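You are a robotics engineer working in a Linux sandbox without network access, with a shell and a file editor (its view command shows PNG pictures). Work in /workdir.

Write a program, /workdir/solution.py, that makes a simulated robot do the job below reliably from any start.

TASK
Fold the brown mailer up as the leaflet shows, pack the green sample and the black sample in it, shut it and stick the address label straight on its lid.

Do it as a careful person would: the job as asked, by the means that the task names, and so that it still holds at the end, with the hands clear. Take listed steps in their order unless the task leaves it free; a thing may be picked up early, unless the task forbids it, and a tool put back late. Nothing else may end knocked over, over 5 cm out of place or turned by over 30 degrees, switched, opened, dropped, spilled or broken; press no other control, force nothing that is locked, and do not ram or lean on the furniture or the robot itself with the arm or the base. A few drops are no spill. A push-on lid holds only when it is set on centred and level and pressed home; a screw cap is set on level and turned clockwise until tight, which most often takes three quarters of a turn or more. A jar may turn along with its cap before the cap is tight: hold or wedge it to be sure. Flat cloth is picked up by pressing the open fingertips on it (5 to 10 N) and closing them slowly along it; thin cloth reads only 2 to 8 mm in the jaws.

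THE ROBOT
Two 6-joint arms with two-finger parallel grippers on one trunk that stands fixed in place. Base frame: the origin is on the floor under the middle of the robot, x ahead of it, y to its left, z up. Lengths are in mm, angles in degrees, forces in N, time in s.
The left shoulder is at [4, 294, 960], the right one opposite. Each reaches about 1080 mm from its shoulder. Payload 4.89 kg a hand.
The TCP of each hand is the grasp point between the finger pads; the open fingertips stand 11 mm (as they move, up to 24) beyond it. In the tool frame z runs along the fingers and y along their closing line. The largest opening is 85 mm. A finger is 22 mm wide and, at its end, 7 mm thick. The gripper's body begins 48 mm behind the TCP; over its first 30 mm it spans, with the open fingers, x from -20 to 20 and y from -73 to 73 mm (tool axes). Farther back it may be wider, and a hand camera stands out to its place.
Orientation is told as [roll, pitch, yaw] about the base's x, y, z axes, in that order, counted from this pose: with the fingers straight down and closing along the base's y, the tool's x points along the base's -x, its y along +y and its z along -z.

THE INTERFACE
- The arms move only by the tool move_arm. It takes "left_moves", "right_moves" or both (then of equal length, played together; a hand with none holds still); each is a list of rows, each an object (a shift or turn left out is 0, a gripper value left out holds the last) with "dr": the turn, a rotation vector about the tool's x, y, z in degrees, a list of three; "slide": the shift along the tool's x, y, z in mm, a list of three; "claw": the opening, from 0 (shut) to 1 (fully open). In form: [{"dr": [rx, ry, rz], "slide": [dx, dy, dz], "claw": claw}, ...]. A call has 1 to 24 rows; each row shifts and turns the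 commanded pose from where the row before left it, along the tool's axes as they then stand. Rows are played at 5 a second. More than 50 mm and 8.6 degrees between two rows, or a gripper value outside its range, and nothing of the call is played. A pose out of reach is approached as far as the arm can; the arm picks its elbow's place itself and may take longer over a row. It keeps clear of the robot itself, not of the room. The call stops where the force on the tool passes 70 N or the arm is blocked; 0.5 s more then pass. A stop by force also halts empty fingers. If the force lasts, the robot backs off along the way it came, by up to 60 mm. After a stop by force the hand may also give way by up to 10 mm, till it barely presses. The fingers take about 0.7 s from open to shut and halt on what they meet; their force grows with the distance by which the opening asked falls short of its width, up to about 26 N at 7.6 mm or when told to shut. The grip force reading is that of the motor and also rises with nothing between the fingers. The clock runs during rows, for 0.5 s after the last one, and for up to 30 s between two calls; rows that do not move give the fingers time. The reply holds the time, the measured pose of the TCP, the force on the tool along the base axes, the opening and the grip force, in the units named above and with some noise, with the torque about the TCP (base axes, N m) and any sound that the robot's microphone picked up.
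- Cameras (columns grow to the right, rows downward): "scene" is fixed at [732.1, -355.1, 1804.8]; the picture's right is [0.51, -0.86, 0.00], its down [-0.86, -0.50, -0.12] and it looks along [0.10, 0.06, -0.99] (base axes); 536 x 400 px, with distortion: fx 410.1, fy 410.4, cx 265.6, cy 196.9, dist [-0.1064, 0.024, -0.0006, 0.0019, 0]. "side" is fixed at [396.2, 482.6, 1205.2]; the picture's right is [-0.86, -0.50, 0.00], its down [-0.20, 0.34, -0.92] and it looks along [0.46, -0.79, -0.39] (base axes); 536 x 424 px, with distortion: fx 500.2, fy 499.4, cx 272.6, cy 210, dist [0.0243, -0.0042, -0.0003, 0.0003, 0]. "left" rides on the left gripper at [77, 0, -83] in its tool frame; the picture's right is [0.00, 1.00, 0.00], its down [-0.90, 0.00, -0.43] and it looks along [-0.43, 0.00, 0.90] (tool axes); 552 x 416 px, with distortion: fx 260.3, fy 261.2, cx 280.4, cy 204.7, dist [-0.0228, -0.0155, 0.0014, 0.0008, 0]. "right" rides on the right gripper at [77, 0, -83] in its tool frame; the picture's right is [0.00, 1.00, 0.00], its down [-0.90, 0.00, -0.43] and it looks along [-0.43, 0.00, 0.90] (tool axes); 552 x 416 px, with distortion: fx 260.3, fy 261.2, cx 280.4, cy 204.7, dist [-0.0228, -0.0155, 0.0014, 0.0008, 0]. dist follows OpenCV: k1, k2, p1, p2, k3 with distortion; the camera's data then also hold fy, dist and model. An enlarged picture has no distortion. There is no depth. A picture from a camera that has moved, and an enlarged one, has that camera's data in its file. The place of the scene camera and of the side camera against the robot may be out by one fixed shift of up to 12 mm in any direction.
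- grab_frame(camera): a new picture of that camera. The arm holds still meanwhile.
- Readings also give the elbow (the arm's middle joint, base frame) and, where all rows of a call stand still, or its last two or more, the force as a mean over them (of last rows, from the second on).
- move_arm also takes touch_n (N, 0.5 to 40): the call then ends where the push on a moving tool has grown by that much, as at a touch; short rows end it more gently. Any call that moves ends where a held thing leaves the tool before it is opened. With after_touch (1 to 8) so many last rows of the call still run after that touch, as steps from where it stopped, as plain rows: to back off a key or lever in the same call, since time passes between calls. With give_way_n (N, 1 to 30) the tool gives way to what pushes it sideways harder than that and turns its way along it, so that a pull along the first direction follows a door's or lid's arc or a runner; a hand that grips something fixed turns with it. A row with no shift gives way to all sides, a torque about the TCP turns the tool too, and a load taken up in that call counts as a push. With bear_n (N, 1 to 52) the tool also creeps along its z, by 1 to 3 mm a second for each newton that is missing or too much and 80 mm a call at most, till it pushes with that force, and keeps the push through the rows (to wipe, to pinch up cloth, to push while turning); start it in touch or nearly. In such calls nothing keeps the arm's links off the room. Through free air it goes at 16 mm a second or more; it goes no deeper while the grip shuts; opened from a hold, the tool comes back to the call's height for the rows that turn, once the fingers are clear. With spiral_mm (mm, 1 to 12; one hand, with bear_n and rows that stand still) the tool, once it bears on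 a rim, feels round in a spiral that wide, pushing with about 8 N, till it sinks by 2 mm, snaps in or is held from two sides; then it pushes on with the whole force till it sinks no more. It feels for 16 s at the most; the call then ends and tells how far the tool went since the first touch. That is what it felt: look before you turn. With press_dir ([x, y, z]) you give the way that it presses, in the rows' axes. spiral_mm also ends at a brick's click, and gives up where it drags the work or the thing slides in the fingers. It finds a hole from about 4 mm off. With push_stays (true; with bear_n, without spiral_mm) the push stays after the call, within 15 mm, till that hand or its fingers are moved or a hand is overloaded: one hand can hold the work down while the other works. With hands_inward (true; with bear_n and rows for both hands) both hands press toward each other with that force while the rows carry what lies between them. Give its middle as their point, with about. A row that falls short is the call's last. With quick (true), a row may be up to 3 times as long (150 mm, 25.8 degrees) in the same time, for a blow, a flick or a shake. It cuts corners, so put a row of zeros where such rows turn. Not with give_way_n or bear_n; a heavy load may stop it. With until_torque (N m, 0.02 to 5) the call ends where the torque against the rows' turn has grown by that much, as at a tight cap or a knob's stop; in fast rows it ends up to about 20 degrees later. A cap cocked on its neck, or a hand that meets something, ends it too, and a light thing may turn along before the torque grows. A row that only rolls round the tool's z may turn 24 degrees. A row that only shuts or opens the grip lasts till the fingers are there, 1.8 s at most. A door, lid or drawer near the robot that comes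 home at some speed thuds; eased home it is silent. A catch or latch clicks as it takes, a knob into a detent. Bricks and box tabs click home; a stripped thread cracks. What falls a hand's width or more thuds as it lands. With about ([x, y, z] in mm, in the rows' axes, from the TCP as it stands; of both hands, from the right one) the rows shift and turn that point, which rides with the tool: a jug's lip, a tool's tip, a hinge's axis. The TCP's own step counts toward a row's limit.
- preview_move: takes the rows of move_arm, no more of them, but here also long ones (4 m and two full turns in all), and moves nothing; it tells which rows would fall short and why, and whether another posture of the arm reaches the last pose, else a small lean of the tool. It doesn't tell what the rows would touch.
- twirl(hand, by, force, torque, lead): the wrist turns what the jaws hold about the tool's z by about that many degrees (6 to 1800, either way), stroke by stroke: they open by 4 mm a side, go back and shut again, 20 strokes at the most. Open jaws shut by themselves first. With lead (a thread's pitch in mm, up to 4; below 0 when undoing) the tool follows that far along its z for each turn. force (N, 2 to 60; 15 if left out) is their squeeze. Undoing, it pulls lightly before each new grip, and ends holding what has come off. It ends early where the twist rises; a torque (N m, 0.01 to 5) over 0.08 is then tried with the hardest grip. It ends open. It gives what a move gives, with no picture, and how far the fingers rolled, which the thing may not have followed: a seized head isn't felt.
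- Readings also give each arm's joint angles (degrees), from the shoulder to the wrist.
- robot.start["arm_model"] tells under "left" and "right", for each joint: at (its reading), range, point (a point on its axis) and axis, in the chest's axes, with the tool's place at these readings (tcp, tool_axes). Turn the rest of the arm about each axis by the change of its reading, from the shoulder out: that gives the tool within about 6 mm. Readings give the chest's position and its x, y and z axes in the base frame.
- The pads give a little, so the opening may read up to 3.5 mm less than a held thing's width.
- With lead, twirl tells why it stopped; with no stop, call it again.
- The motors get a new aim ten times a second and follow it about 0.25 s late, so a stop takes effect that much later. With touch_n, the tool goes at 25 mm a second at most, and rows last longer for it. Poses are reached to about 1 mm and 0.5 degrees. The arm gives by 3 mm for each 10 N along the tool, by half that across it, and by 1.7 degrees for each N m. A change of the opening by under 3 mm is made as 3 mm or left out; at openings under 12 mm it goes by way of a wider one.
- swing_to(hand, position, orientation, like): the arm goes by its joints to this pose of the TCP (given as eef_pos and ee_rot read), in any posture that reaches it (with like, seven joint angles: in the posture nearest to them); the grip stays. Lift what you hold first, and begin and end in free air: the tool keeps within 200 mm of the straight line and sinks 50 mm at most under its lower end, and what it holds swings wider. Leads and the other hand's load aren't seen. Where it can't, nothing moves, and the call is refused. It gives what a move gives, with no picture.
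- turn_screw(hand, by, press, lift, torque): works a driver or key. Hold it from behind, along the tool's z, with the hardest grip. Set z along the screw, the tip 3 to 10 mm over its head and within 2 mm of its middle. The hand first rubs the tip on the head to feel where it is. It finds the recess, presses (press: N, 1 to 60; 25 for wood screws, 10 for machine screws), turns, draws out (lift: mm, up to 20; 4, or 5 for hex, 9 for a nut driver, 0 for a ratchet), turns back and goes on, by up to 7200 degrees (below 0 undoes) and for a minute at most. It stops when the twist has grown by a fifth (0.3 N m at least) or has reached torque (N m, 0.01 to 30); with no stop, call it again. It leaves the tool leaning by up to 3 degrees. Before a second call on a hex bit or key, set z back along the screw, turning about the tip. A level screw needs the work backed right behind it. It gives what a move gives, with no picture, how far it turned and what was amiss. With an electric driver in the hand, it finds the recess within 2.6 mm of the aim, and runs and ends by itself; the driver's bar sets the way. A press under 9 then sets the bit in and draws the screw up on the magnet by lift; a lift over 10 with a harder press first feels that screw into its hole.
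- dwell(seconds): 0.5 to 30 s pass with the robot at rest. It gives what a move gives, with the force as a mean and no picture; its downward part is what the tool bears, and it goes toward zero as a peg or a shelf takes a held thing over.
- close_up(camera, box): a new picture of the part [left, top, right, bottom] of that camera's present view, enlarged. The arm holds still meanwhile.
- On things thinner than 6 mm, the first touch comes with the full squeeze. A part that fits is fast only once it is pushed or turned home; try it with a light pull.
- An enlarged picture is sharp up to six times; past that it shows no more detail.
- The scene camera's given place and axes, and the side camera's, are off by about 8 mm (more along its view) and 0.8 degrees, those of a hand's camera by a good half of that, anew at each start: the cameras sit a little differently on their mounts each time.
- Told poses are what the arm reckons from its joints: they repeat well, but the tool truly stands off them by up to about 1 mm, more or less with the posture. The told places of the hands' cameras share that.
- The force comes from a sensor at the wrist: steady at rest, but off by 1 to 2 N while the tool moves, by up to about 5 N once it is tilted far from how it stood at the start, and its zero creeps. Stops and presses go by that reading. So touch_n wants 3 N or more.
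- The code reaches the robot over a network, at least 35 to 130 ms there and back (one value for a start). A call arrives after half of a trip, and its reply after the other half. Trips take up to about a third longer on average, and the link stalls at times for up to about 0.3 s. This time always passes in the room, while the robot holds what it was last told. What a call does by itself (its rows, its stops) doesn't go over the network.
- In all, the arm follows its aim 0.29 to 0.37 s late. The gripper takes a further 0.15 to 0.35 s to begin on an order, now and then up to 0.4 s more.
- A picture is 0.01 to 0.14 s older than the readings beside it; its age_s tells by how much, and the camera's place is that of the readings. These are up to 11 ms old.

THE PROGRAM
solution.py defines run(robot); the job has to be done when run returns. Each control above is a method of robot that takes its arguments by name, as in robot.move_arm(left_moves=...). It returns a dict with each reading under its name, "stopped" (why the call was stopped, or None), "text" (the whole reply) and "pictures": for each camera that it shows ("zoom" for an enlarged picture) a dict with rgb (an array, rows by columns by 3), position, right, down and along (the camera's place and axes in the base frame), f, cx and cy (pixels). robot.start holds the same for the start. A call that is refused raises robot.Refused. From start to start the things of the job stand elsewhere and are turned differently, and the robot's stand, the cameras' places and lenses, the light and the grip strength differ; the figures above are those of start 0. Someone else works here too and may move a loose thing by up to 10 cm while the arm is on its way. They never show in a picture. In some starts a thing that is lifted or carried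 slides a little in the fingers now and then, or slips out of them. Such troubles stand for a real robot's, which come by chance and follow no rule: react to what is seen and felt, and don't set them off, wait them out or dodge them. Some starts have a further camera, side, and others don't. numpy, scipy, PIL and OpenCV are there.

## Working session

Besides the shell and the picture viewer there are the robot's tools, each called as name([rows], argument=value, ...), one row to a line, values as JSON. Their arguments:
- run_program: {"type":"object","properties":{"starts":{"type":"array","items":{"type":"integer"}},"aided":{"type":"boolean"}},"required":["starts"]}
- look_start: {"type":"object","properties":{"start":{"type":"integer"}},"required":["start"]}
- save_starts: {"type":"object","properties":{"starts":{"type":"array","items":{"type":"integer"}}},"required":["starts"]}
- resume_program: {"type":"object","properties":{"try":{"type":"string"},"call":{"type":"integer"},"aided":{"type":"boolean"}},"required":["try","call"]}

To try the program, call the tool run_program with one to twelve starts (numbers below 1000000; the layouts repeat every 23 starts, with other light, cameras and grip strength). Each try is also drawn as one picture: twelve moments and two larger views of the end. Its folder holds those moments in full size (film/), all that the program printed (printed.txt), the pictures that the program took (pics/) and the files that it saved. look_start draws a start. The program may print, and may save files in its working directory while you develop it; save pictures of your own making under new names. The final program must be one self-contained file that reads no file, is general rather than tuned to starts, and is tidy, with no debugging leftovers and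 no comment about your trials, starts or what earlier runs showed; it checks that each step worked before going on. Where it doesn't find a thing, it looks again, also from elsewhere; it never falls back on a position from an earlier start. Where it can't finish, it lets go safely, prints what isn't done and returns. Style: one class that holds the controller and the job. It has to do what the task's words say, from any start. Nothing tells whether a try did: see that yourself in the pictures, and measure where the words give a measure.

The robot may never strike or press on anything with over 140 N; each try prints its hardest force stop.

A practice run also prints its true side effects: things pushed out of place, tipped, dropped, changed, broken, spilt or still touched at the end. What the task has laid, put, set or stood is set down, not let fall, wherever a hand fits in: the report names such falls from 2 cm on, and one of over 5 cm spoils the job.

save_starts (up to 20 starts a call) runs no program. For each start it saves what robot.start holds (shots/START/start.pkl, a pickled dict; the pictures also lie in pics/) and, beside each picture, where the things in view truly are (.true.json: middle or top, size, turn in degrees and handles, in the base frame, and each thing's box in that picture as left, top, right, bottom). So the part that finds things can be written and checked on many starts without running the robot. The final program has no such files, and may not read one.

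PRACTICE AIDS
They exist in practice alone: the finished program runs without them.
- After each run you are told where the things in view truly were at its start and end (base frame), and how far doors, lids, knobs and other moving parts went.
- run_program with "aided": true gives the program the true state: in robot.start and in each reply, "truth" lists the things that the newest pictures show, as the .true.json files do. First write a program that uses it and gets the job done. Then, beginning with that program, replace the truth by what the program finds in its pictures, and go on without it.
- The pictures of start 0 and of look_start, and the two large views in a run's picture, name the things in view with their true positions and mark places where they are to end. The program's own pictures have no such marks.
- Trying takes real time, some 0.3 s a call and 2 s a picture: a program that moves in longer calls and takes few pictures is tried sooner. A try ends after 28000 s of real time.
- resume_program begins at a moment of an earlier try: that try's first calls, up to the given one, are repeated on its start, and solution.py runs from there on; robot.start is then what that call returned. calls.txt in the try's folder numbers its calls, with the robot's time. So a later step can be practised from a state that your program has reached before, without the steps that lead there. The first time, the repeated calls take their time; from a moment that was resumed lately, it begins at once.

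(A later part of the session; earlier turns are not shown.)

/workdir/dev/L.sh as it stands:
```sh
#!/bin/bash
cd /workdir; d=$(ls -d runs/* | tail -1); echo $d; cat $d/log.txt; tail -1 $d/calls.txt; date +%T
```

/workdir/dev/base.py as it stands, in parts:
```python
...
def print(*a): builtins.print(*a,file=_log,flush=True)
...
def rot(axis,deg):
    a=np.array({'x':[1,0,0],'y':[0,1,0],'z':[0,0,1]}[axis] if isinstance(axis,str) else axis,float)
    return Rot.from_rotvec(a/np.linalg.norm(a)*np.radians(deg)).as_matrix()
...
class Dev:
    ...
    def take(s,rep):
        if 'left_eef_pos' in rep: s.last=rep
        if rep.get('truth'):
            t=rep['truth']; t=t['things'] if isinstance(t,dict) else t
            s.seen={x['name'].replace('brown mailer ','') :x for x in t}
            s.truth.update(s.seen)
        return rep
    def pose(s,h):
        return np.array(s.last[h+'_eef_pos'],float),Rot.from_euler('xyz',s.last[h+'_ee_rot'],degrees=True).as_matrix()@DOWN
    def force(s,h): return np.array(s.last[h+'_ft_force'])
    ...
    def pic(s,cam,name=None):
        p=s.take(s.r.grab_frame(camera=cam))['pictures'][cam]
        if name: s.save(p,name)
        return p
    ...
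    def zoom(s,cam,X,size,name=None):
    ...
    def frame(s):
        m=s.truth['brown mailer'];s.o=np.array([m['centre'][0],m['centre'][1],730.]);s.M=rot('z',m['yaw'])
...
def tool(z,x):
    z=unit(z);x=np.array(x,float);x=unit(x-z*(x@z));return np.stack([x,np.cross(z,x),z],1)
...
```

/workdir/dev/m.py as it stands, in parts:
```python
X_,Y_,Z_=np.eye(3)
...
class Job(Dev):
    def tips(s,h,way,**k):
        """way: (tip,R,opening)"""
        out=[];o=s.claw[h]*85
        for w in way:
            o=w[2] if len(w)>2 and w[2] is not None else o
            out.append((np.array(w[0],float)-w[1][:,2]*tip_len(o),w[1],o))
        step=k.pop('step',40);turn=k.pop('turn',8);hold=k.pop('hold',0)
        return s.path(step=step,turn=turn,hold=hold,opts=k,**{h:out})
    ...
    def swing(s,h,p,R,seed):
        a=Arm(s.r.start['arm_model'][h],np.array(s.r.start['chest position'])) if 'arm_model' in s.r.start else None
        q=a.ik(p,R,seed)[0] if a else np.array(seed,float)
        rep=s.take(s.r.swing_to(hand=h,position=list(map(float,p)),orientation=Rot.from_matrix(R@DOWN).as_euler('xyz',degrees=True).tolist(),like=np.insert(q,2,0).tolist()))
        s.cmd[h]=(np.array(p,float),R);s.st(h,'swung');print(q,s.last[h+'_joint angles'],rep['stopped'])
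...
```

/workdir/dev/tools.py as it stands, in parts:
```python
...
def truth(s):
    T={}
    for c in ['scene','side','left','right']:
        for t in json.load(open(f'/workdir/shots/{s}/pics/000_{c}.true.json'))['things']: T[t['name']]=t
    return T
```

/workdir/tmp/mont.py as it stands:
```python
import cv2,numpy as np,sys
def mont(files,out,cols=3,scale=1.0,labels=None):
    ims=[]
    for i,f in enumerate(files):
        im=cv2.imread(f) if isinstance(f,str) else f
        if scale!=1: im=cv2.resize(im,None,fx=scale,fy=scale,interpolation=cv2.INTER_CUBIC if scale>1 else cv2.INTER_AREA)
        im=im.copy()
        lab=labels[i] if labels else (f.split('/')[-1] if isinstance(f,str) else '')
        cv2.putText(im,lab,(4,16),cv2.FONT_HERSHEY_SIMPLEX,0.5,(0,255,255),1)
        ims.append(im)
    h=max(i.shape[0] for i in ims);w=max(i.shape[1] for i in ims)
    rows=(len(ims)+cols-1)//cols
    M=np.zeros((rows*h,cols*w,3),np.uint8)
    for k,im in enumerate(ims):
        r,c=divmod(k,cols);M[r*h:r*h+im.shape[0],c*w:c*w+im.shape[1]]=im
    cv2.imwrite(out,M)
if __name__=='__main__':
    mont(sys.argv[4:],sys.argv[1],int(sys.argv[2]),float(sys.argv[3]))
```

View /tmp/m.png

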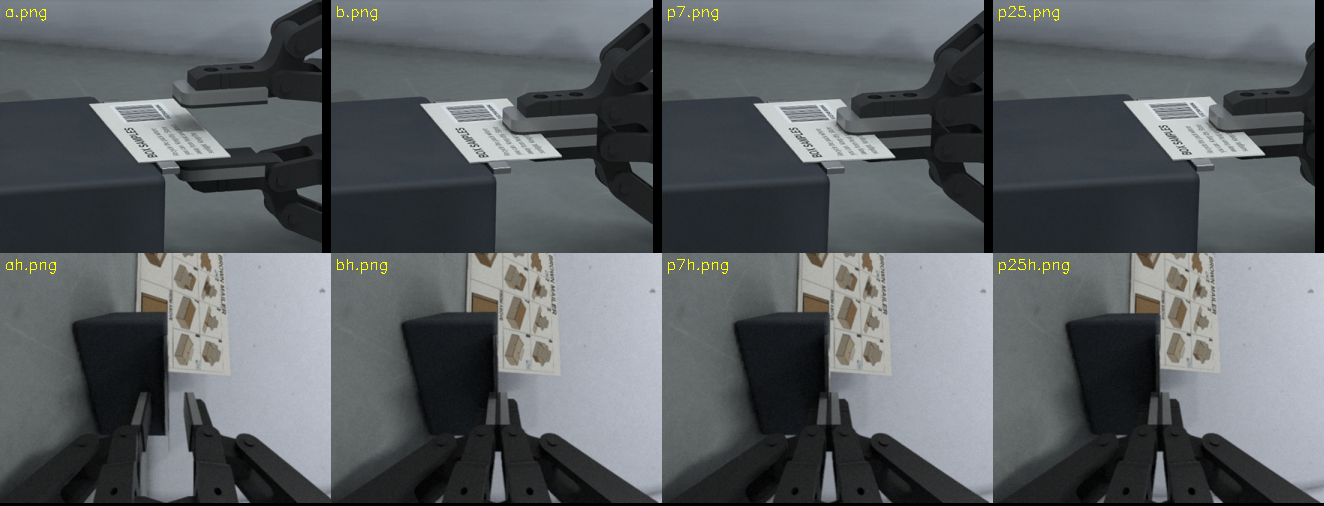

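```bash
cd /workdir
cat > dev/r.py <<'E'
def run(robot):
    s=Job(robot);s.pic('scene');s.frame()
    h='right';l=s.truth['address label'];c=np.array(l['centre'],float);c[2]=805.5;Q=rot('z',l['yaw']+90);A=Q[:,0];B=Q[:,1]
    R=Q@rot('y',-90)@tool(-Z_,Y_);G=c-A*(20-19)
    def show(t):
        s.pic(h);p,_=s.pose(h);print(t,'F',Q.T@s.force(h),'M',np.round(100*Q.T@np.array(s.last[h+'_moment'])),'o',s.last[h+'_opening'],s.last[h+'_grasp_force'],[(Q.T@(s.seen[k]['centre']-c),s.seen[k]['yaw'],s.seen[k]['tilt']) for k in('address label','label feeder') if k in s.seen])
    s.swing(h,G-A*100+Z_*150,R,[-40,40,110,60,-50,-90])
    s.tips(h,[(G-A*50+Z_*50,R,26),(G-A*30,R,26)]);s.tips(h,[(G,R)],step=10,hold=2);show('open')
    s.tips(h,[(G,R,12),(G,R,0)],hold=6);show('shut');s.zoom('side',c,140,'a')
    for name,d,ax,an in (('pull',-A*4,A,0),('up',Z_*5,A,0),('down',-Z_*6,A,0),('side',B*4,A,0),('roll',0*A,A,12),('yaw',0*A,Z_,12),('pitch up',Z_*3,B,15),('pitch down',-Z_*3,B,-15),('push',A*4,A,0)):
        s.tips(h,[(G+d,rot(ax,an)@R)],step=2,turn=4,hold=5);show(name)
        s.tips(h,[(G,R)],step=3,hold=1)
    s.tips(h,[(G+Z_*5-A*4,R)],step=2,hold=5);show('out');s.take(s.r.dwell(seconds=10));show('later');s.zoom('side',c,140,'b')
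    s.tips(h,[(G,R)],step=3,hold=1);s.tips(h,[(G,R,20)],hold=5);show('opened');s.zoom('side',c,140,'c')
E
cat dev/base.py dev/m.py dev/r.py > solution.py
```

```text
(no output)
```

run_program(starts=[19], aided=true)

```text
start 19: the program crashed; ended at 38 s after 30 calls; force stops 0; side effects: ml label is still touched; picture: runs/032_start19/film.png
truly, at the start (base frame, mm): brown mailer middle [732.0, -298.0, 731.0], turned 67.0 degrees; green sample middle [799.0, 75.0, 738.0], turned 1.0 degrees; brown mailer inside top [729.0, -297.0, 733.0], turned 67.0 degrees; black sample middle [932.0, 37.0, 738.0], turned 160.0 degrees; address label middle [809.0, -570.0, 806.0], turned -59.0 degrees; brown mailer left lid wing middle [567.0, -329.0, 731.0], turned to 0.0 degrees (shut 90.0, open 0.0); brown mailer left back ear middle [630.0, -361.0, 731.0], turned to 0.0 degrees (shut 90.0, open 0.0); brown mailer left inner wall middle [662.0, -462.0, 731.0], turned to -0.0 degrees (shut 90.0, open 0.0); brown mailer tuck flap middle [543.0, -217.0, 731.0], turned to -0.0 degrees (shut 90.0, open 0.0); brown mailer left wall top middle [675.0, -432.0, 731.0], turned to -0.0 degrees (shut 90.0, open 0.0); brown mailer lid middle [603.0, -243.0, 731.0], turned to -0.0 degrees (shut 90.0, open 0.0); brown mailer left outer wall middle [688.0, -402.0, 731.0], turned to -0.0 degrees (shut 90.0, open 0.0); brown mailer back wall middle [667.0, -270.0, 731.0], turned to -0.0 degrees (shut 90.0, open 0.0); brown mailer left front ear middle [757.0, -415.0, 731.0], turned to -0.0 degrees (shut 90.0, open 0.0); brown mailer right lid wing middle [641.0, -158.0, 731.0], turned to 0.0 degrees (shut 90.0, open 0.0); brown mailer right back ear middle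 [707.0, -181.0, 731.0], turned to 0.0 degrees (shut 90.0, open 0.0)
truly, at the end (base frame, mm): brown mailer middle [732.0, -298.0, 731.0], turned 67.0 degrees; green sample middle [799.0, 75.0, 738.0], turned 1.0 degrees; brown mailer inside top [729.0, -297.0, 733.0], turned 67.0 degrees; black sample middle [932.0, 37.0, 738.0], turned 160.0 degrees; address label middle [809.0, -571.0, 806.0], turned -59.0 degrees; label feeder middle [863.0, -539.0, 767.0], turned -59.0 degrees; brown mailer left front ear middle [757.0, -415.0, 731.0], turned to -0.0 degrees (shut 90.0, open 0.0); brown mailer left inner wall middle [662.0, -462.0, 731.0], turned to -0.0 degrees (shut 90.0, open 0.0); brown mailer left wall top middle [675.0, -432.0, 731.0], turned to -0.0 degrees (shut 90.0, open 0.0); brown mailer left outer wall middle [688.0, -402.0, 731.0], turned to -0.0 degrees (shut 90.0, open 0.0); brown mailer front wall middle [797.0, -326.0, 731.0], turned to -0.0 degrees (shut 90.0, open 0.0); brown mailer left back ear middle [630.0, -361.0, 731.0], turned to 0.0 degrees (shut 90.0, open 0.0); brown mailer back wall middle [667.0, -270.0, 731.0], turned to -0.0 degrees (shut 90.0, open 0.0); brown mailer left lid wing middle [567.0, -329.0, 731.0], turned to 0.0 degrees (shut 90.0, open 0.0); brown mailer right front ear middle [834.0, -236.0, 731.0], turned to -0.0 degrees (shut 90.0, open 0.0); brown mailer lid middle [603.0, -243.0, 731.0], turned to -0.0 degrees (shut 90.0, open 0.0)
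truly, parts that move: brown mailer left lid wing turns from 90 (shut) to 0 (open) degrees: 0 at the start, 0 to 0 on the way, 0 at the end; brown mailer left back ear turns from 90 (shut) to 0 (open) degrees: 0 at the start, 0 to 0 on the way, 0 at the end; brown mailer left inner wall turns from 90 (shut) to 0 (open) degrees: -0 at the start, -0 to -0 on the way, -0 at the end; brown mailer tuck flap turns from 90 (shut) to 0 (open) degrees: -0 at the start, -0 to -0 on the way, -0 at the end; brown mailer left wall top turns from 90 (shut) to 0 (open) degrees: -0 at the start, -0 to -0 on the way, -0 at the end; brown mailer lid turns from 90 (shut) to 0 (open) degrees: -0 at the start, -0 to -0 on the way, -0 at the end; brown mailer left outer wall turns from 90 (shut) to 0 (open) degrees: -0 at the start, -0 to -0 on the way, -0 at the end; brown mailer back wall turns from 90 (shut) to 0 (open) degrees: -0 at the start, -0 to -0 on the way, -0 at the end
Traceback (most recent call last):
  File "solution.py", line 360, in run
    s.tips(h,[(G+d,rot(ax,an)@R)],step=2,turn=4,hold=5);show(name)
    ~~~~~~^^^^^^^^^^^^^^^^^^^^^^^^^^^^^^^^^^^^^^^^^^^^^
  File "solution.py", line 133, in tips
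    return s.path(step=step,turn=turn,hold=hold,opts=k,**{h:out})
           ~~~~~~^^^^^^^^^^^^^^^^^^^^^^^^^^^^^^^^^^^^^^^^^^^^^^^^
  File "solution.py", line 59, in path
    if 'blocked' in rep['stopped']: raise Quit()
                                    ^^^^^^^^^^^^
<run_path>.Quit
```

```bash
cd /workdir; dev/L.sh | sed -E 's/array//g'; cd $(ls -d runs/* | tail -1); python3 ../../tmp/mont.py /tmp/m.png 3 0.8 a.png b.png c.png
```

```text
runs/032_start19
swung t 2.9 r err [-0.1  0.1  0.1] F [-0.2  1.1  3.1] o 85.3
[-49.5  35.   95.2  40.3  -9.5 -89.9] [-49.5, 35.1, 0.0, 94.8, 39.7, -9.2, -90.1] None
open F [0.5 0.9 2.7] M [ -2.  50. -14.] o 26.4 0.0 [(([0. , 0. , 0.5]), -59.0, 0), (([ 63.6,  -0.9, -38.5]), -59.0, 0)]
shut F [0.3 0.2 4.7] M [-4. 43. -9.] o 0.3 21.8 [(([0. , 0. , 0.5]), -59.0, 0), (([ 62.8,  -0.4, -38.5]), -59.0, 0)]
pull F [ 7.8 -1.6  6.6] M [ -1.  51. -14.] o 0.3 22.6 [(([0. , 0. , 0.5]), -59.0, 0), (([ 62.8,  -0.4, -38.5]), -59.0, 0)]
up F [ 0.8  1.3 -6.9] M [ -4.  78. -16.] o 0.3 22.6 [(([ 0.9, -0.5,  1.5]), -59.0, 1), (([ 63.6,  -0.9, -37.5]), -59.0, 1)]
down F [-3.9  3.  17.2] M [ 7. 35. -5.] o 0.3 22.6 [(([0. , 0. , 0.5]), -59.0, 0), (([ 62.8,  -0.4, -38.5]), -59.0, 0)]
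side F [-0.3 -8.6  3.1] M [ 2. 57. -6.] o 0.3 22.3 [(([0. , 0. , 0.5]), -59.0, 0), (([ 62.8,  -0.4, -38.5]), -59.0, 0)]
roll F [-2.7 -0.   3.7] M [-64.  54. -14.] o 4.3 27.0 [(([0. , 0. , 0.5]), -59.0, 0), (([ 62.8,  -0.4, -38.5]), -59.0, 0)]
yaw F [-3.1  2.9  5.7] M [ -5.  51. -29.] o 0.3 22.5 [(([0. , 0. , 0.5]), -59.0, 0), (([ 62.8,  -0.4, -38.5]), -59.0, 0)]
pitch up F [ 4.   2.2 -4.7] M [  6.  22. -12.] o 4.1 26.6 [(([ 2.2, -0.2,  2.5]), -59.0, 1), (([ 63.6,  -0.9, -36.5]), -59.0, 1)]
  text: the right wrist leant on something, up to 68 N | hardest press of base, trunk or arm so far: 55 N | stops so far: 1 | stopped in row 6 (right hand): the arm was blocked (hand on something outside); the commanded pose is now the measured one
30 37.7 s move_arm
19:02:41[ WARN:0@0.012] global loadsave.cpp:275 findDecoder imread_('b.png'): can't open/read file: check file path/integrity
Traceback (most recent call last):
  File "/workdir/runs/032_start19/../../tmp/mont.py", line 18, in <module>
    mont(sys.argv[4:],sys.argv[1],int(sys.argv[2]),float(sys.argv[3]))
    ~~~~^^^^^^^^^^^^^^^^^^^^^^^^^^^^^^^^^^^^^^^^^^^^^^^^^^^^^^^^^^^^^^
  File "/workdir/runs/032_start19/../../tmp/mont.py", line 6, in mont
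    if scale!=1: im=cv2.resize(im,None,fx=scale,fy=scale,interpolation=cv2.INTER_CUBIC if scale>1 else cv2.INTER_AREA)
                    ~~~~~~~~~~^^^^^^^^^^^^^^^^^^^^^^^^^^^^^^^^^^^^^^^^^^^^^^^^^^^^^^^^^^^^^^^^^^^^^^^^^^^^^^^^^^^^^^^^
cv2.error: OpenCV(4.12.0) /io/opencv/modules/imgproc/src/resize.cpp:4208: error: (-215:Assertion failed) !ssize.empty() in function 'resize'
```

View /tmp/m.png

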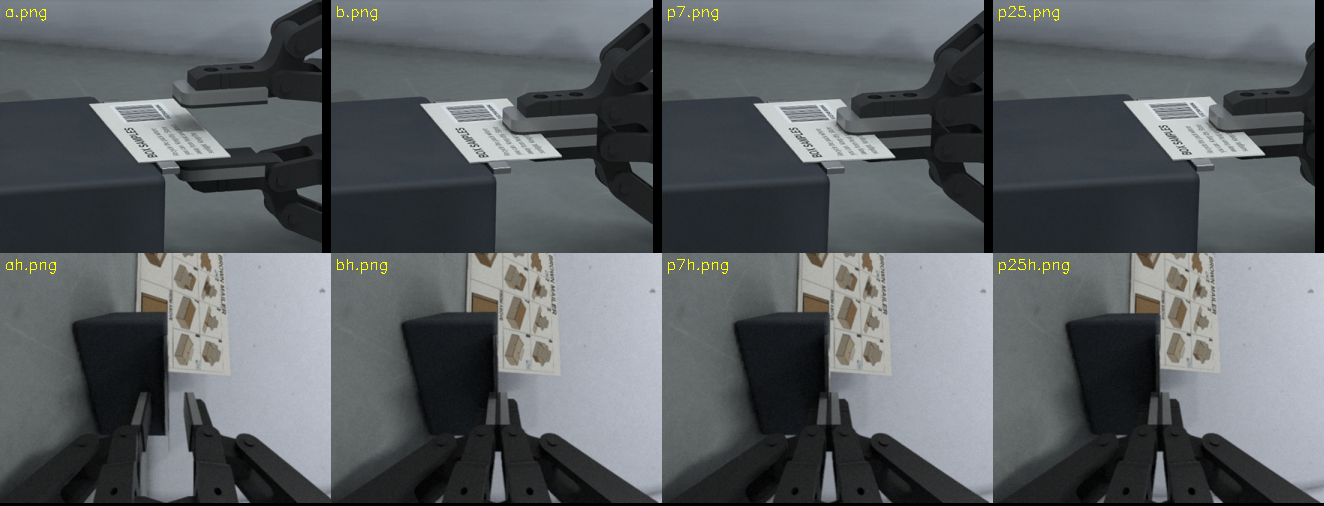

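```bash
cd /workdir; cat > dev/r.py <<'E'
def run(robot):
    s=Job(robot);s.pic('scene');s.frame()
    h='right';l=s.truth['address label'];c=np.array(l['centre'],float);c[2]=805.5;Q=rot('z',l['yaw']+90);A=Q[:,0];B=Q[:,1]
    R=Q@rot('y',-90)@tool(-Z_,Y_);G=c-A*(20-15)
    def show(t):
        s.pic(h);p,_=s.pose(h);print(t,'F',Q.T@s.force(h),'M',np.round(100*Q.T@np.array(s.last[h+'_moment'])),'o',s.last[h+'_opening'],s.last[h+'_grasp_force'],[(Q.T@(s.seen[k]['centre']-c),s.seen[k]['yaw'],s.seen[k]['tilt']) for k in('address label','label feeder') if k in s.seen])
    s.swing(h,G-A*100+Z_*150,R,[-40,40,110,60,-50,-90])
    s.tips(h,[(G-A*50+Z_*50,R,20),(G-A*30,R,20)]);s.tips(h,[(G+Z_*5,R)],step=10,hold=2);show('open')
    for z in (9,10,11,12,13.5,15):
        s.tips(h,[(G+Z_*z,R)],step=1,hold=2);show(z)
    s.zoom('side',c,140,'a')
    s.tips(h,[(G+Z_*10,R,10),(G+Z_*5,R,0)],hold=6);show('shut');s.zoom('side',c,140,'b')
    s.tips(h,[(G+Z_*8-A*10,R)],step=2,hold=5);show('out');s.zoom('side',c,140,'c')
E
cat dev/base.py dev/m.py dev/r.py > solution.py
```

```text
(no output)
```

run_program(starts=[19], aided=true)

```text
start 19: the program ran to its end; ended at 22 s after 24 calls; force stops 0; side effects: ml label is still touched; picture: runs/033_start19/film.png
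truly, at the start (base frame, mm): brown mailer middle [732.0, -298.0, 731.0], turned 67.0 degrees; green sample middle [799.0, 75.0, 738.0], turned 1.0 degrees; brown mailer inside top [729.0, -297.0, 733.0], turned 67.0 degrees; black sample middle [932.0, 37.0, 738.0], turned 160.0 degrees; address label middle [809.0, -570.0, 806.0], turned -59.0 degrees; brown mailer left lid wing middle [567.0, -329.0, 731.0], turned to 0.0 degrees (shut 90.0, open 0.0); brown mailer left back ear middle [630.0, -361.0, 731.0], turned to 0.0 degrees (shut 90.0, open 0.0); brown mailer left inner wall middle [662.0, -462.0, 731.0], turned to -0.0 degrees (shut 90.0, open 0.0); brown mailer tuck flap middle [543.0, -217.0, 731.0], turned to -0.0 degrees (shut 90.0, open 0.0); brown mailer left wall top middle [675.0, -432.0, 731.0], turned to -0.0 degrees (shut 90.0, open 0.0); brown mailer lid middle [603.0, -243.0, 731.0], turned to -0.0 degrees (shut 90.0, open 0.0); brown mailer left outer wall middle [688.0, -402.0, 731.0], turned to -0.0 degrees (shut 90.0, open 0.0); brown mailer back wall middle [667.0, -270.0, 731.0], turned to -0.0 degrees (shut 90.0, open 0.0); brown mailer left front ear middle [757.0, -415.0, 731.0], turned to -0.0 degrees (shut 90.0, open 0.0); brown mailer right lid wing middle [641.0, -158.0, 731.0], turned to 0.0 degrees (shut 90.0, open 0.0); brown mailer right back ear middle [707.0, -181.0, 731.0], turned to 0.0 degrees (shut 90.0, open 0.0)
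truly, at the end (base frame, mm): brown mailer middle [732.0, -298.0, 731.0], turned 67.0 degrees; green sample middle [799.0, 75.0, 738.0], turned 1.0 degrees; brown mailer inside top [729.0, -297.0, 733.0], turned 67.0 degrees; black sample middle [932.0, 37.0, 738.0], turned 160.0 degrees; address label middle [802.0, -574.0, 809.0], turned -59.0 degrees; label feeder middle [855.0, -542.0, 769.0], turned -59.0 degrees; brown mailer left inner wall middle [662.0, -462.0, 731.0], turned to -0.0 degrees (shut 90.0, open 0.0); brown mailer left front ear middle [757.0, -415.0, 731.0], turned to -0.0 degrees (shut 90.0, open 0.0); brown mailer left wall top middle [675.0, -432.0, 731.0], turned to -0.0 degrees (shut 90.0, open 0.0); brown mailer left outer wall middle [688.0, -402.0, 731.0], turned to -0.0 degrees (shut 90.0, open 0.0); brown mailer front wall middle [797.0, -326.0, 731.0], turned to -0.0 degrees (shut 90.0, open 0.0); brown mailer left back ear middle [630.0, -361.0, 731.0], turned to 0.0 degrees (shut 90.0, open 0.0); brown mailer left lid wing middle [567.0, -329.0, 731.0], turned to 0.0 degrees (shut 90.0, open 0.0); brown mailer back wall middle [667.0, -270.0, 731.0], turned to -0.0 degrees (shut 90.0, open 0.0); brown mailer right front ear middle [834.0, -236.0, 731.0], turned to -0.0 degrees (shut 90.0, open 0.0); brown mailer lid middle [603.0, -243.0, 731.0], turned to -0.0 degrees (shut 90.0, open 0.0)
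truly, parts that move: brown mailer left lid wing turns from 90 (shut) to 0 (open) degrees: 0 at the start, 0 to 0 on the way, 0 at the end; brown mailer left back ear turns from 90 (shut) to 0 (open) degrees: 0 at the start, 0 to 0 on the way, 0 at the end; brown mailer left inner wall turns from 90 (shut) to 0 (open) degrees: -0 at the start, -0 to -0 on the way, -0 at the end; brown mailer tuck flap turns from 90 (shut) to 0 (open) degrees: -0 at the start, -0 to -0 on the way, -0 at the end; brown mailer left wall top turns from 90 (shut) to 0 (open) degrees: -0 at the start, -0 to -0 on the way, -0 at the end; brown mailer lid turns from 90 (shut) to 0 (open) degrees: -0 at the start, -0 to -0 on the way, -0 at the end; brown mailer left outer wall turns from 90 (shut) to 0 (open) degrees: -0 at the start, -0 to -0 on the way, -0 at the end; brown mailer back wall turns from 90 (shut) to 0 (open) degrees: -0 at the start, -0 to -0 on the way, -0 at the end
```

```bash
cd /workdir; dev/L.sh | sed -E 's/array//g'; cd $(ls -d runs/* | tail -1); python3 ../../tmp/mont.py /tmp/m.png 3 0.8 a.png b.png c.png
```

```text
runs/033_start19
swung t 2.9 r err [ 0.3 -0.1  0.3] F [0.  1.1 3.2] o 85.3
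[-49.9  34.8  95.5  40.4  -9.1 -89.9] [-49.9, 35.0, 0.0, 95.0, 39.8, -8.7, -90.3] None
open F [0.7 0.3 3.1] M [-2. 56. -7.] o 20.0 0.0 [(([0. , 0. , 0.5]), -59.0, 0), (([ 63.6,  -0.9, -38.5]), -59.0, 0)]
9 F [0.9 0.7 2.6] M [ -1.  49. -12.] o 20.0 0.1 [(([0. , 0. , 0.5]), -59.0, 0), (([ 63.6,  -0.9, -38.5]), -59.0, 0)]
10 F [0.4 0.7 2.8] M [ -1.  51. -12.] o 20.0 0.1 [(([0. , 0. , 0.5]), -59.0, 0), (([ 63.6,  -0.9, -38.5]), -59.0, 0)]
11 F [0.6 0.6 0.3] M [  1.  51. -13.] o 20.3 0.6 [(([0. , 0. , 0.5]), -59.0, 0), (([ 63.6,  -0.9, -38.5]), -59.0, 0)]
12 F [ 0.8  0.9 -1.3] M [  1.  56. -13.] o 20.9 1.8 [(([0. , 0. , 0.5]), -59.0, 0), (([ 63.6,  -0.9, -38.5]), -59.0, 0)]
13.5 F [ 1.1  0.7 -5.8] M [  1.  69. -15.] o 21.5 4.6 [(([0. , 0. , 0.5]), -59.0, 0), (([ 63.6,  -0.9, -38.5]), -59.0, 0)]
15 F [ 2.   1.  -7.8] M [  1.  66. -16.] o 21.5 5.9 [(([ 0.9, -0.5,  0.5]), -59.0, 0), (([ 63.6,  -0.9, -37.5]), -59.0, 0)]
shut F [ 3.2  1.6 -1.7] M [ -1.  75. -16.] o 0.3 22.4 [(([ 0.9, -0.5,  1.5]), -59.0, 1), (([ 63.6,  -0.9, -37.5]), -59.0, 1)]
out F [ 6.   0.5 -9.7] M [ 0. 87. -6.] o 0.3 22.1 [(([-8.1,  0.2,  3.5]), -59.0, 2), (([ 53.9,   0.3, -36.5]), -59.0, 2)]
24 21.8 s close_up
19:03:52
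```

View /tmp/m.png

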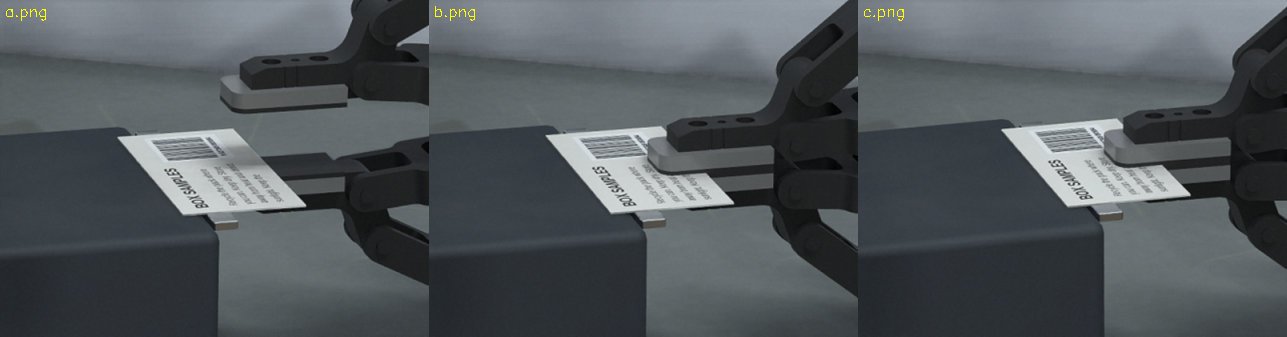

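```bash
cd /workdir
cat > dev/r.py <<'E'
def run(robot):
    s=Job(robot);s.pic('scene');s.frame()
    h='right';l=s.truth['address label'];c=np.array(l['centre'],float);c[2]=805.8;Q=rot('z',l['yaw']+90);A=Q[:,0];B=Q[:,1]
    R=Q@rot('y',-90)@tool(-Z_,Y_)
    def show(t):
        s.pic(h);p,_=s.pose(h);print(t,'F',Q.T@s.force(h),'M',np.round(100*Q.T@np.array(s.last[h+'_moment'])),'o',s.last[h+'_opening'],s.last[h+'_grasp_force'],[(Q.T@(s.seen[k]['centre']-c),s.seen[k]['yaw'],s.seen[k]['tilt']) for k in('address label','label feeder') if k in s.seen])
    s.swing(h,c-A*100+Z_*150,R,[-40,40,110,60,-50,-90])
    s.tips(h,[(c-A*60+Z_*50,R,20)])
    for b in (46,-46):
        G=c-A*5+B*b
        s.tips(h,[(G-A*35,R,20)]);s.tips(h,[(G,R)],step=10,hold=2);show('open')
        s.tips(h,[(G,R,10),(G,R,0)],hold=6);show('shut')
        for z in (2,4,7):
            s.tips(h,[(G+Z_*z,R)],step=1,hold=2);show(z)
        s.take(s.r.dwell(seconds=5));show('later')
        s.zoom('side',c,140,'a%d'%(b>0))
        s.tips(h,[(G-A*4,R)],step=2,hold=3);show('pull')
        s.tips(h,[(G,R)],step=2);s.tips(h,[(G,R,20)],hold=5);s.tips(h,[(G-A*35,R,20)]);show('off')
    s.zoom('right',s.truth['mailer leaflet']['centre'],440,'leaf')
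E
cat dev/base.py dev/m.py dev/r.py > solution.py
```

```text
(no output)
```

run_program(starts=[19], aided=true)

```text
start 19: the program ran to its end; ended at 52 s after 45 calls; force stops 0; side effects: none; picture: runs/034_start19/film.png
truly, at the start (base frame, mm): brown mailer middle [732.0, -298.0, 731.0], turned 67.0 degrees; green sample middle [799.0, 75.0, 738.0], turned 1.0 degrees; brown mailer inside top [729.0, -297.0, 733.0], turned 67.0 degrees; black sample middle [932.0, 37.0, 738.0], turned 160.0 degrees; address label middle [809.0, -570.0, 806.0], turned -59.0 degrees; brown mailer left lid wing middle [567.0, -329.0, 731.0], turned to 0.0 degrees (shut 90.0, open 0.0); brown mailer left back ear middle [630.0, -361.0, 731.0], turned to 0.0 degrees (shut 90.0, open 0.0); brown mailer left inner wall middle [662.0, -462.0, 731.0], turned to -0.0 degrees (shut 90.0, open 0.0); brown mailer tuck flap middle [543.0, -217.0, 731.0], turned to -0.0 degrees (shut 90.0, open 0.0); brown mailer left wall top middle [675.0, -432.0, 731.0], turned to -0.0 degrees (shut 90.0, open 0.0); brown mailer lid middle [603.0, -243.0, 731.0], turned to -0.0 degrees (shut 90.0, open 0.0); brown mailer left outer wall middle [688.0, -402.0, 731.0], turned to -0.0 degrees (shut 90.0, open 0.0); brown mailer back wall middle [667.0, -270.0, 731.0], turned to -0.0 degrees (shut 90.0, open 0.0); brown mailer left front ear middle [757.0, -415.0, 731.0], turned to -0.0 degrees (shut 90.0, open 0.0); brown mailer right lid wing middle [641.0, -158.0, 731.0], turned to 0.0 degrees (shut 90.0, open 0.0); brown mailer right back ear middle [707.0, -181.0, 731.0], turned to 0.0 degrees (shut 90.0, open 0.0)
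truly, at the end (base frame, mm): brown mailer middle [732.0, -298.0, 731.0], turned 67.0 degrees; green sample middle [799.0, 75.0, 738.0], turned 1.0 degrees; brown mailer inside top [729.0, -297.0, 733.0], turned 67.0 degrees; black sample middle [932.0, 37.0, 738.0], turned 160.0 degrees; address label middle [809.0, -571.0, 805.0], turned -59.0 degrees; label feeder middle [864.0, -538.0, 767.0], turned -59.0 degrees; brown mailer left inner wall middle [662.0, -462.0, 731.0], turned to -0.0 degrees (shut 90.0, open 0.0); brown mailer left front ear middle [757.0, -415.0, 731.0], turned to -0.0 degrees (shut 90.0, open 0.0); brown mailer left wall top middle [675.0, -432.0, 731.0], turned to -0.0 degrees (shut 90.0, open 0.0); brown mailer left outer wall middle [688.0, -402.0, 731.0], turned to -0.0 degrees (shut 90.0, open 0.0); brown mailer front wall middle [797.0, -326.0, 731.0], turned to -0.0 degrees (shut 90.0, open 0.0); brown mailer left back ear middle [630.0, -361.0, 731.0], turned to 0.0 degrees (shut 90.0, open 0.0); brown mailer left lid wing middle [567.0, -329.0, 731.0], turned to 0.0 degrees (shut 90.0, open 0.0); brown mailer back wall middle [667.0, -270.0, 731.0], turned to -0.0 degrees (shut 90.0, open 0.0); brown mailer right front ear middle [834.0, -236.0, 731.0], turned to -0.0 degrees (shut 90.0, open 0.0); brown mailer right lid wing middle [641.0, -158.0, 731.0], turned to 0.0 degrees (shut 90.0, open 0.0)
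truly, parts that move: brown mailer left lid wing turns from 90 (shut) to 0 (open) degrees: 0 at the start, 0 to 0 on the way, 0 at the end; brown mailer left back ear turns from 90 (shut) to 0 (open) degrees: 0 at the start, 0 to 0 on the way, 0 at the end; brown mailer left inner wall turns from 90 (shut) to 0 (open) degrees: -0 at the start, -0 to -0 on the way, -0 at the end; brown mailer tuck flap turns from 90 (shut) to 0 (open) degrees: -0 at the start, -0 to -0 on the way, -0 at the end; brown mailer left wall top turns from 90 (shut) to 0 (open) degrees: -0 at the start, -0 to -0 on the way, -0 at the end; brown mailer lid turns from 90 (shut) to 0 (open) degrees: -0 at the start, -0 to -0 on the way, -0 at the end; brown mailer left outer wall turns from 90 (shut) to 0 (open) degrees: -0 at the start, -0 to -0 on the way, -0 at the end; brown mailer back wall turns from 90 (shut) to 0 (open) degrees: -0 at the start, -0 to -0 on the way, -0 at the end
```

```bash
cd /workdir; dev/L.sh | sed -E 's/array//g'; cd $(ls -d runs/* | tail -1); python3 ../../tmp/mont.py /tmp/m.png 3 0.9 a1.png a0.png leaf.png
```

```text
runs/034_start19
swung t 2.9 r err [-0.1  0.2  0.1] F [-0.1  1.1  3.4] o 85.3
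[-49.4  35.   95.1  40.2  -9.6 -89.9] [-49.4, 35.0, 0.0, 95.1, 40.7, -9.4, -89.5] None
open F [0.6 0.8 2.7] M [ -2.  50. -13.] o 20.0 0.0 [(([0. , 0. , 0.2]), -59.0, 0), (([ 63.6,  -0.9, -38.8]), -59.0, 0)]
shut F [1.  0.9 3. ] M [ -2.  50. -16.] o 0.3 21.7 [(([ 0. ,  0. , -0.8]), -59.0, 0), (([ 63.6,  -0.9, -38.8]), -59.0, 0)]
2 F [0.5 1.1 2.7] M [ -1.  49. -12.] o 0.3 21.9 [(([0. , 0. , 1.2]), -59.0, 4), (([ 63.6,  -0.9, -38.8]), -59.0, 0)]
4 F [0.6 0.4 2.3] M [ -0.  46. -18.] o 0.3 22.5 [(([0. , 0. , 1.2]), -59.0, 8), (([ 63.6,  -0.9, -38.8]), -59.0, 0)]
7 F [0.1 0.8 2.6] M [ -0.  48. -13.] o 0.3 21.8 [(([0.5, 0.9, 3.2]), -59.0, 6), (([ 63.6,  -0.9, -38.8]), -59.0, 0)]
later F [0.2 1.1 2.5] M [ -1.  49. -17.] o 0.3 22.2 [(([0. , 0. , 3.2]), -59.0, 6), (([ 63.6,  -0.9, -38.8]), -59.0, 0)]
pull F [0.5 0.8 3.8] M [  0.  58. -12.] o 0.3 22.2 [(([-3.6, -0.2, -0.8]), -59.0, 0), (([ 63.6,  -0.9, -38.8]), -59.0, 0)]
off F [0.9 0.4 2.8] M [ 0. 52. -8.] o 20.0 0.0 [(([ 0.3, -1.4, -0.8]), -59.0, 0), (([ 63.6,  -0.9, -38.8]), -59.0, 0)]
open F [0.8 0.6 2.8] M [-2. 51. -9.] o 20.0 0.0 [(([ 0.3, -1.4, -0.8]), -59.0, 0), (([ 63.6,  -0.9, -38.8]), -59.0, 0)]
shut F [0.6 0.4 3. ] M [-0. 48. -6.] o 0.3 22.4 [(([ 0.3, -1.4, -0.8]), -59.0, 0), (([ 63.6,  -0.9, -38.8]), -59.0, 0)]
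2 F [0.9 0.9 2.9] M [ -0.  52. -12.] o 0.3 22.1 [(([ 0.3, -1.4,  0.2]), -59.0, 2), (([ 63.6,  -0.9, -38.8]), -59.0, 0)]
4 F [0.6 1.4 2.7] M [ -0.  52. -14.] o 0.3 22.1 [(([ 0.9, -0.5,  1.2]), -59.0, 6), (([ 63.6,  -0.9, -38.8]), -59.0, 0)]
7 F [0.8 1.5 2.5] M [ -2.  51. -10.] o 0.3 22.4 [(([ 0.9, -0.5,  3.2]), -59.0, 12), (([ 63.6,  -0.9, -38.8]), -59.0, 0)]
later F [0.8 1.5 2.5] M [-2. 51. -9.] o 0.3 22.3 [(([ 0.9, -0.5,  3.2]), -59.0, 12), (([ 63.6,  -0.9, -38.8]), -59.0, 0)]
pull F [0.8 0.6 3.8] M [ 1. 52. -7.] o 0.3 22.5 [(([-3.3, -1.5, -0.8]), -59.0, 0), (([ 63.6,  -0.9, -38.8]), -59.0, 0)]
off F [1.  0.2 3. ] M [ 0. 55. -5.] o 20.0 0.0 [(([-0.5, -0.9, -0.8]), -59.0, 0), (([ 63.6,  -0.9, -38.8]), -59.0, 0)]
45 52.4 s close_up
19:05:47
```

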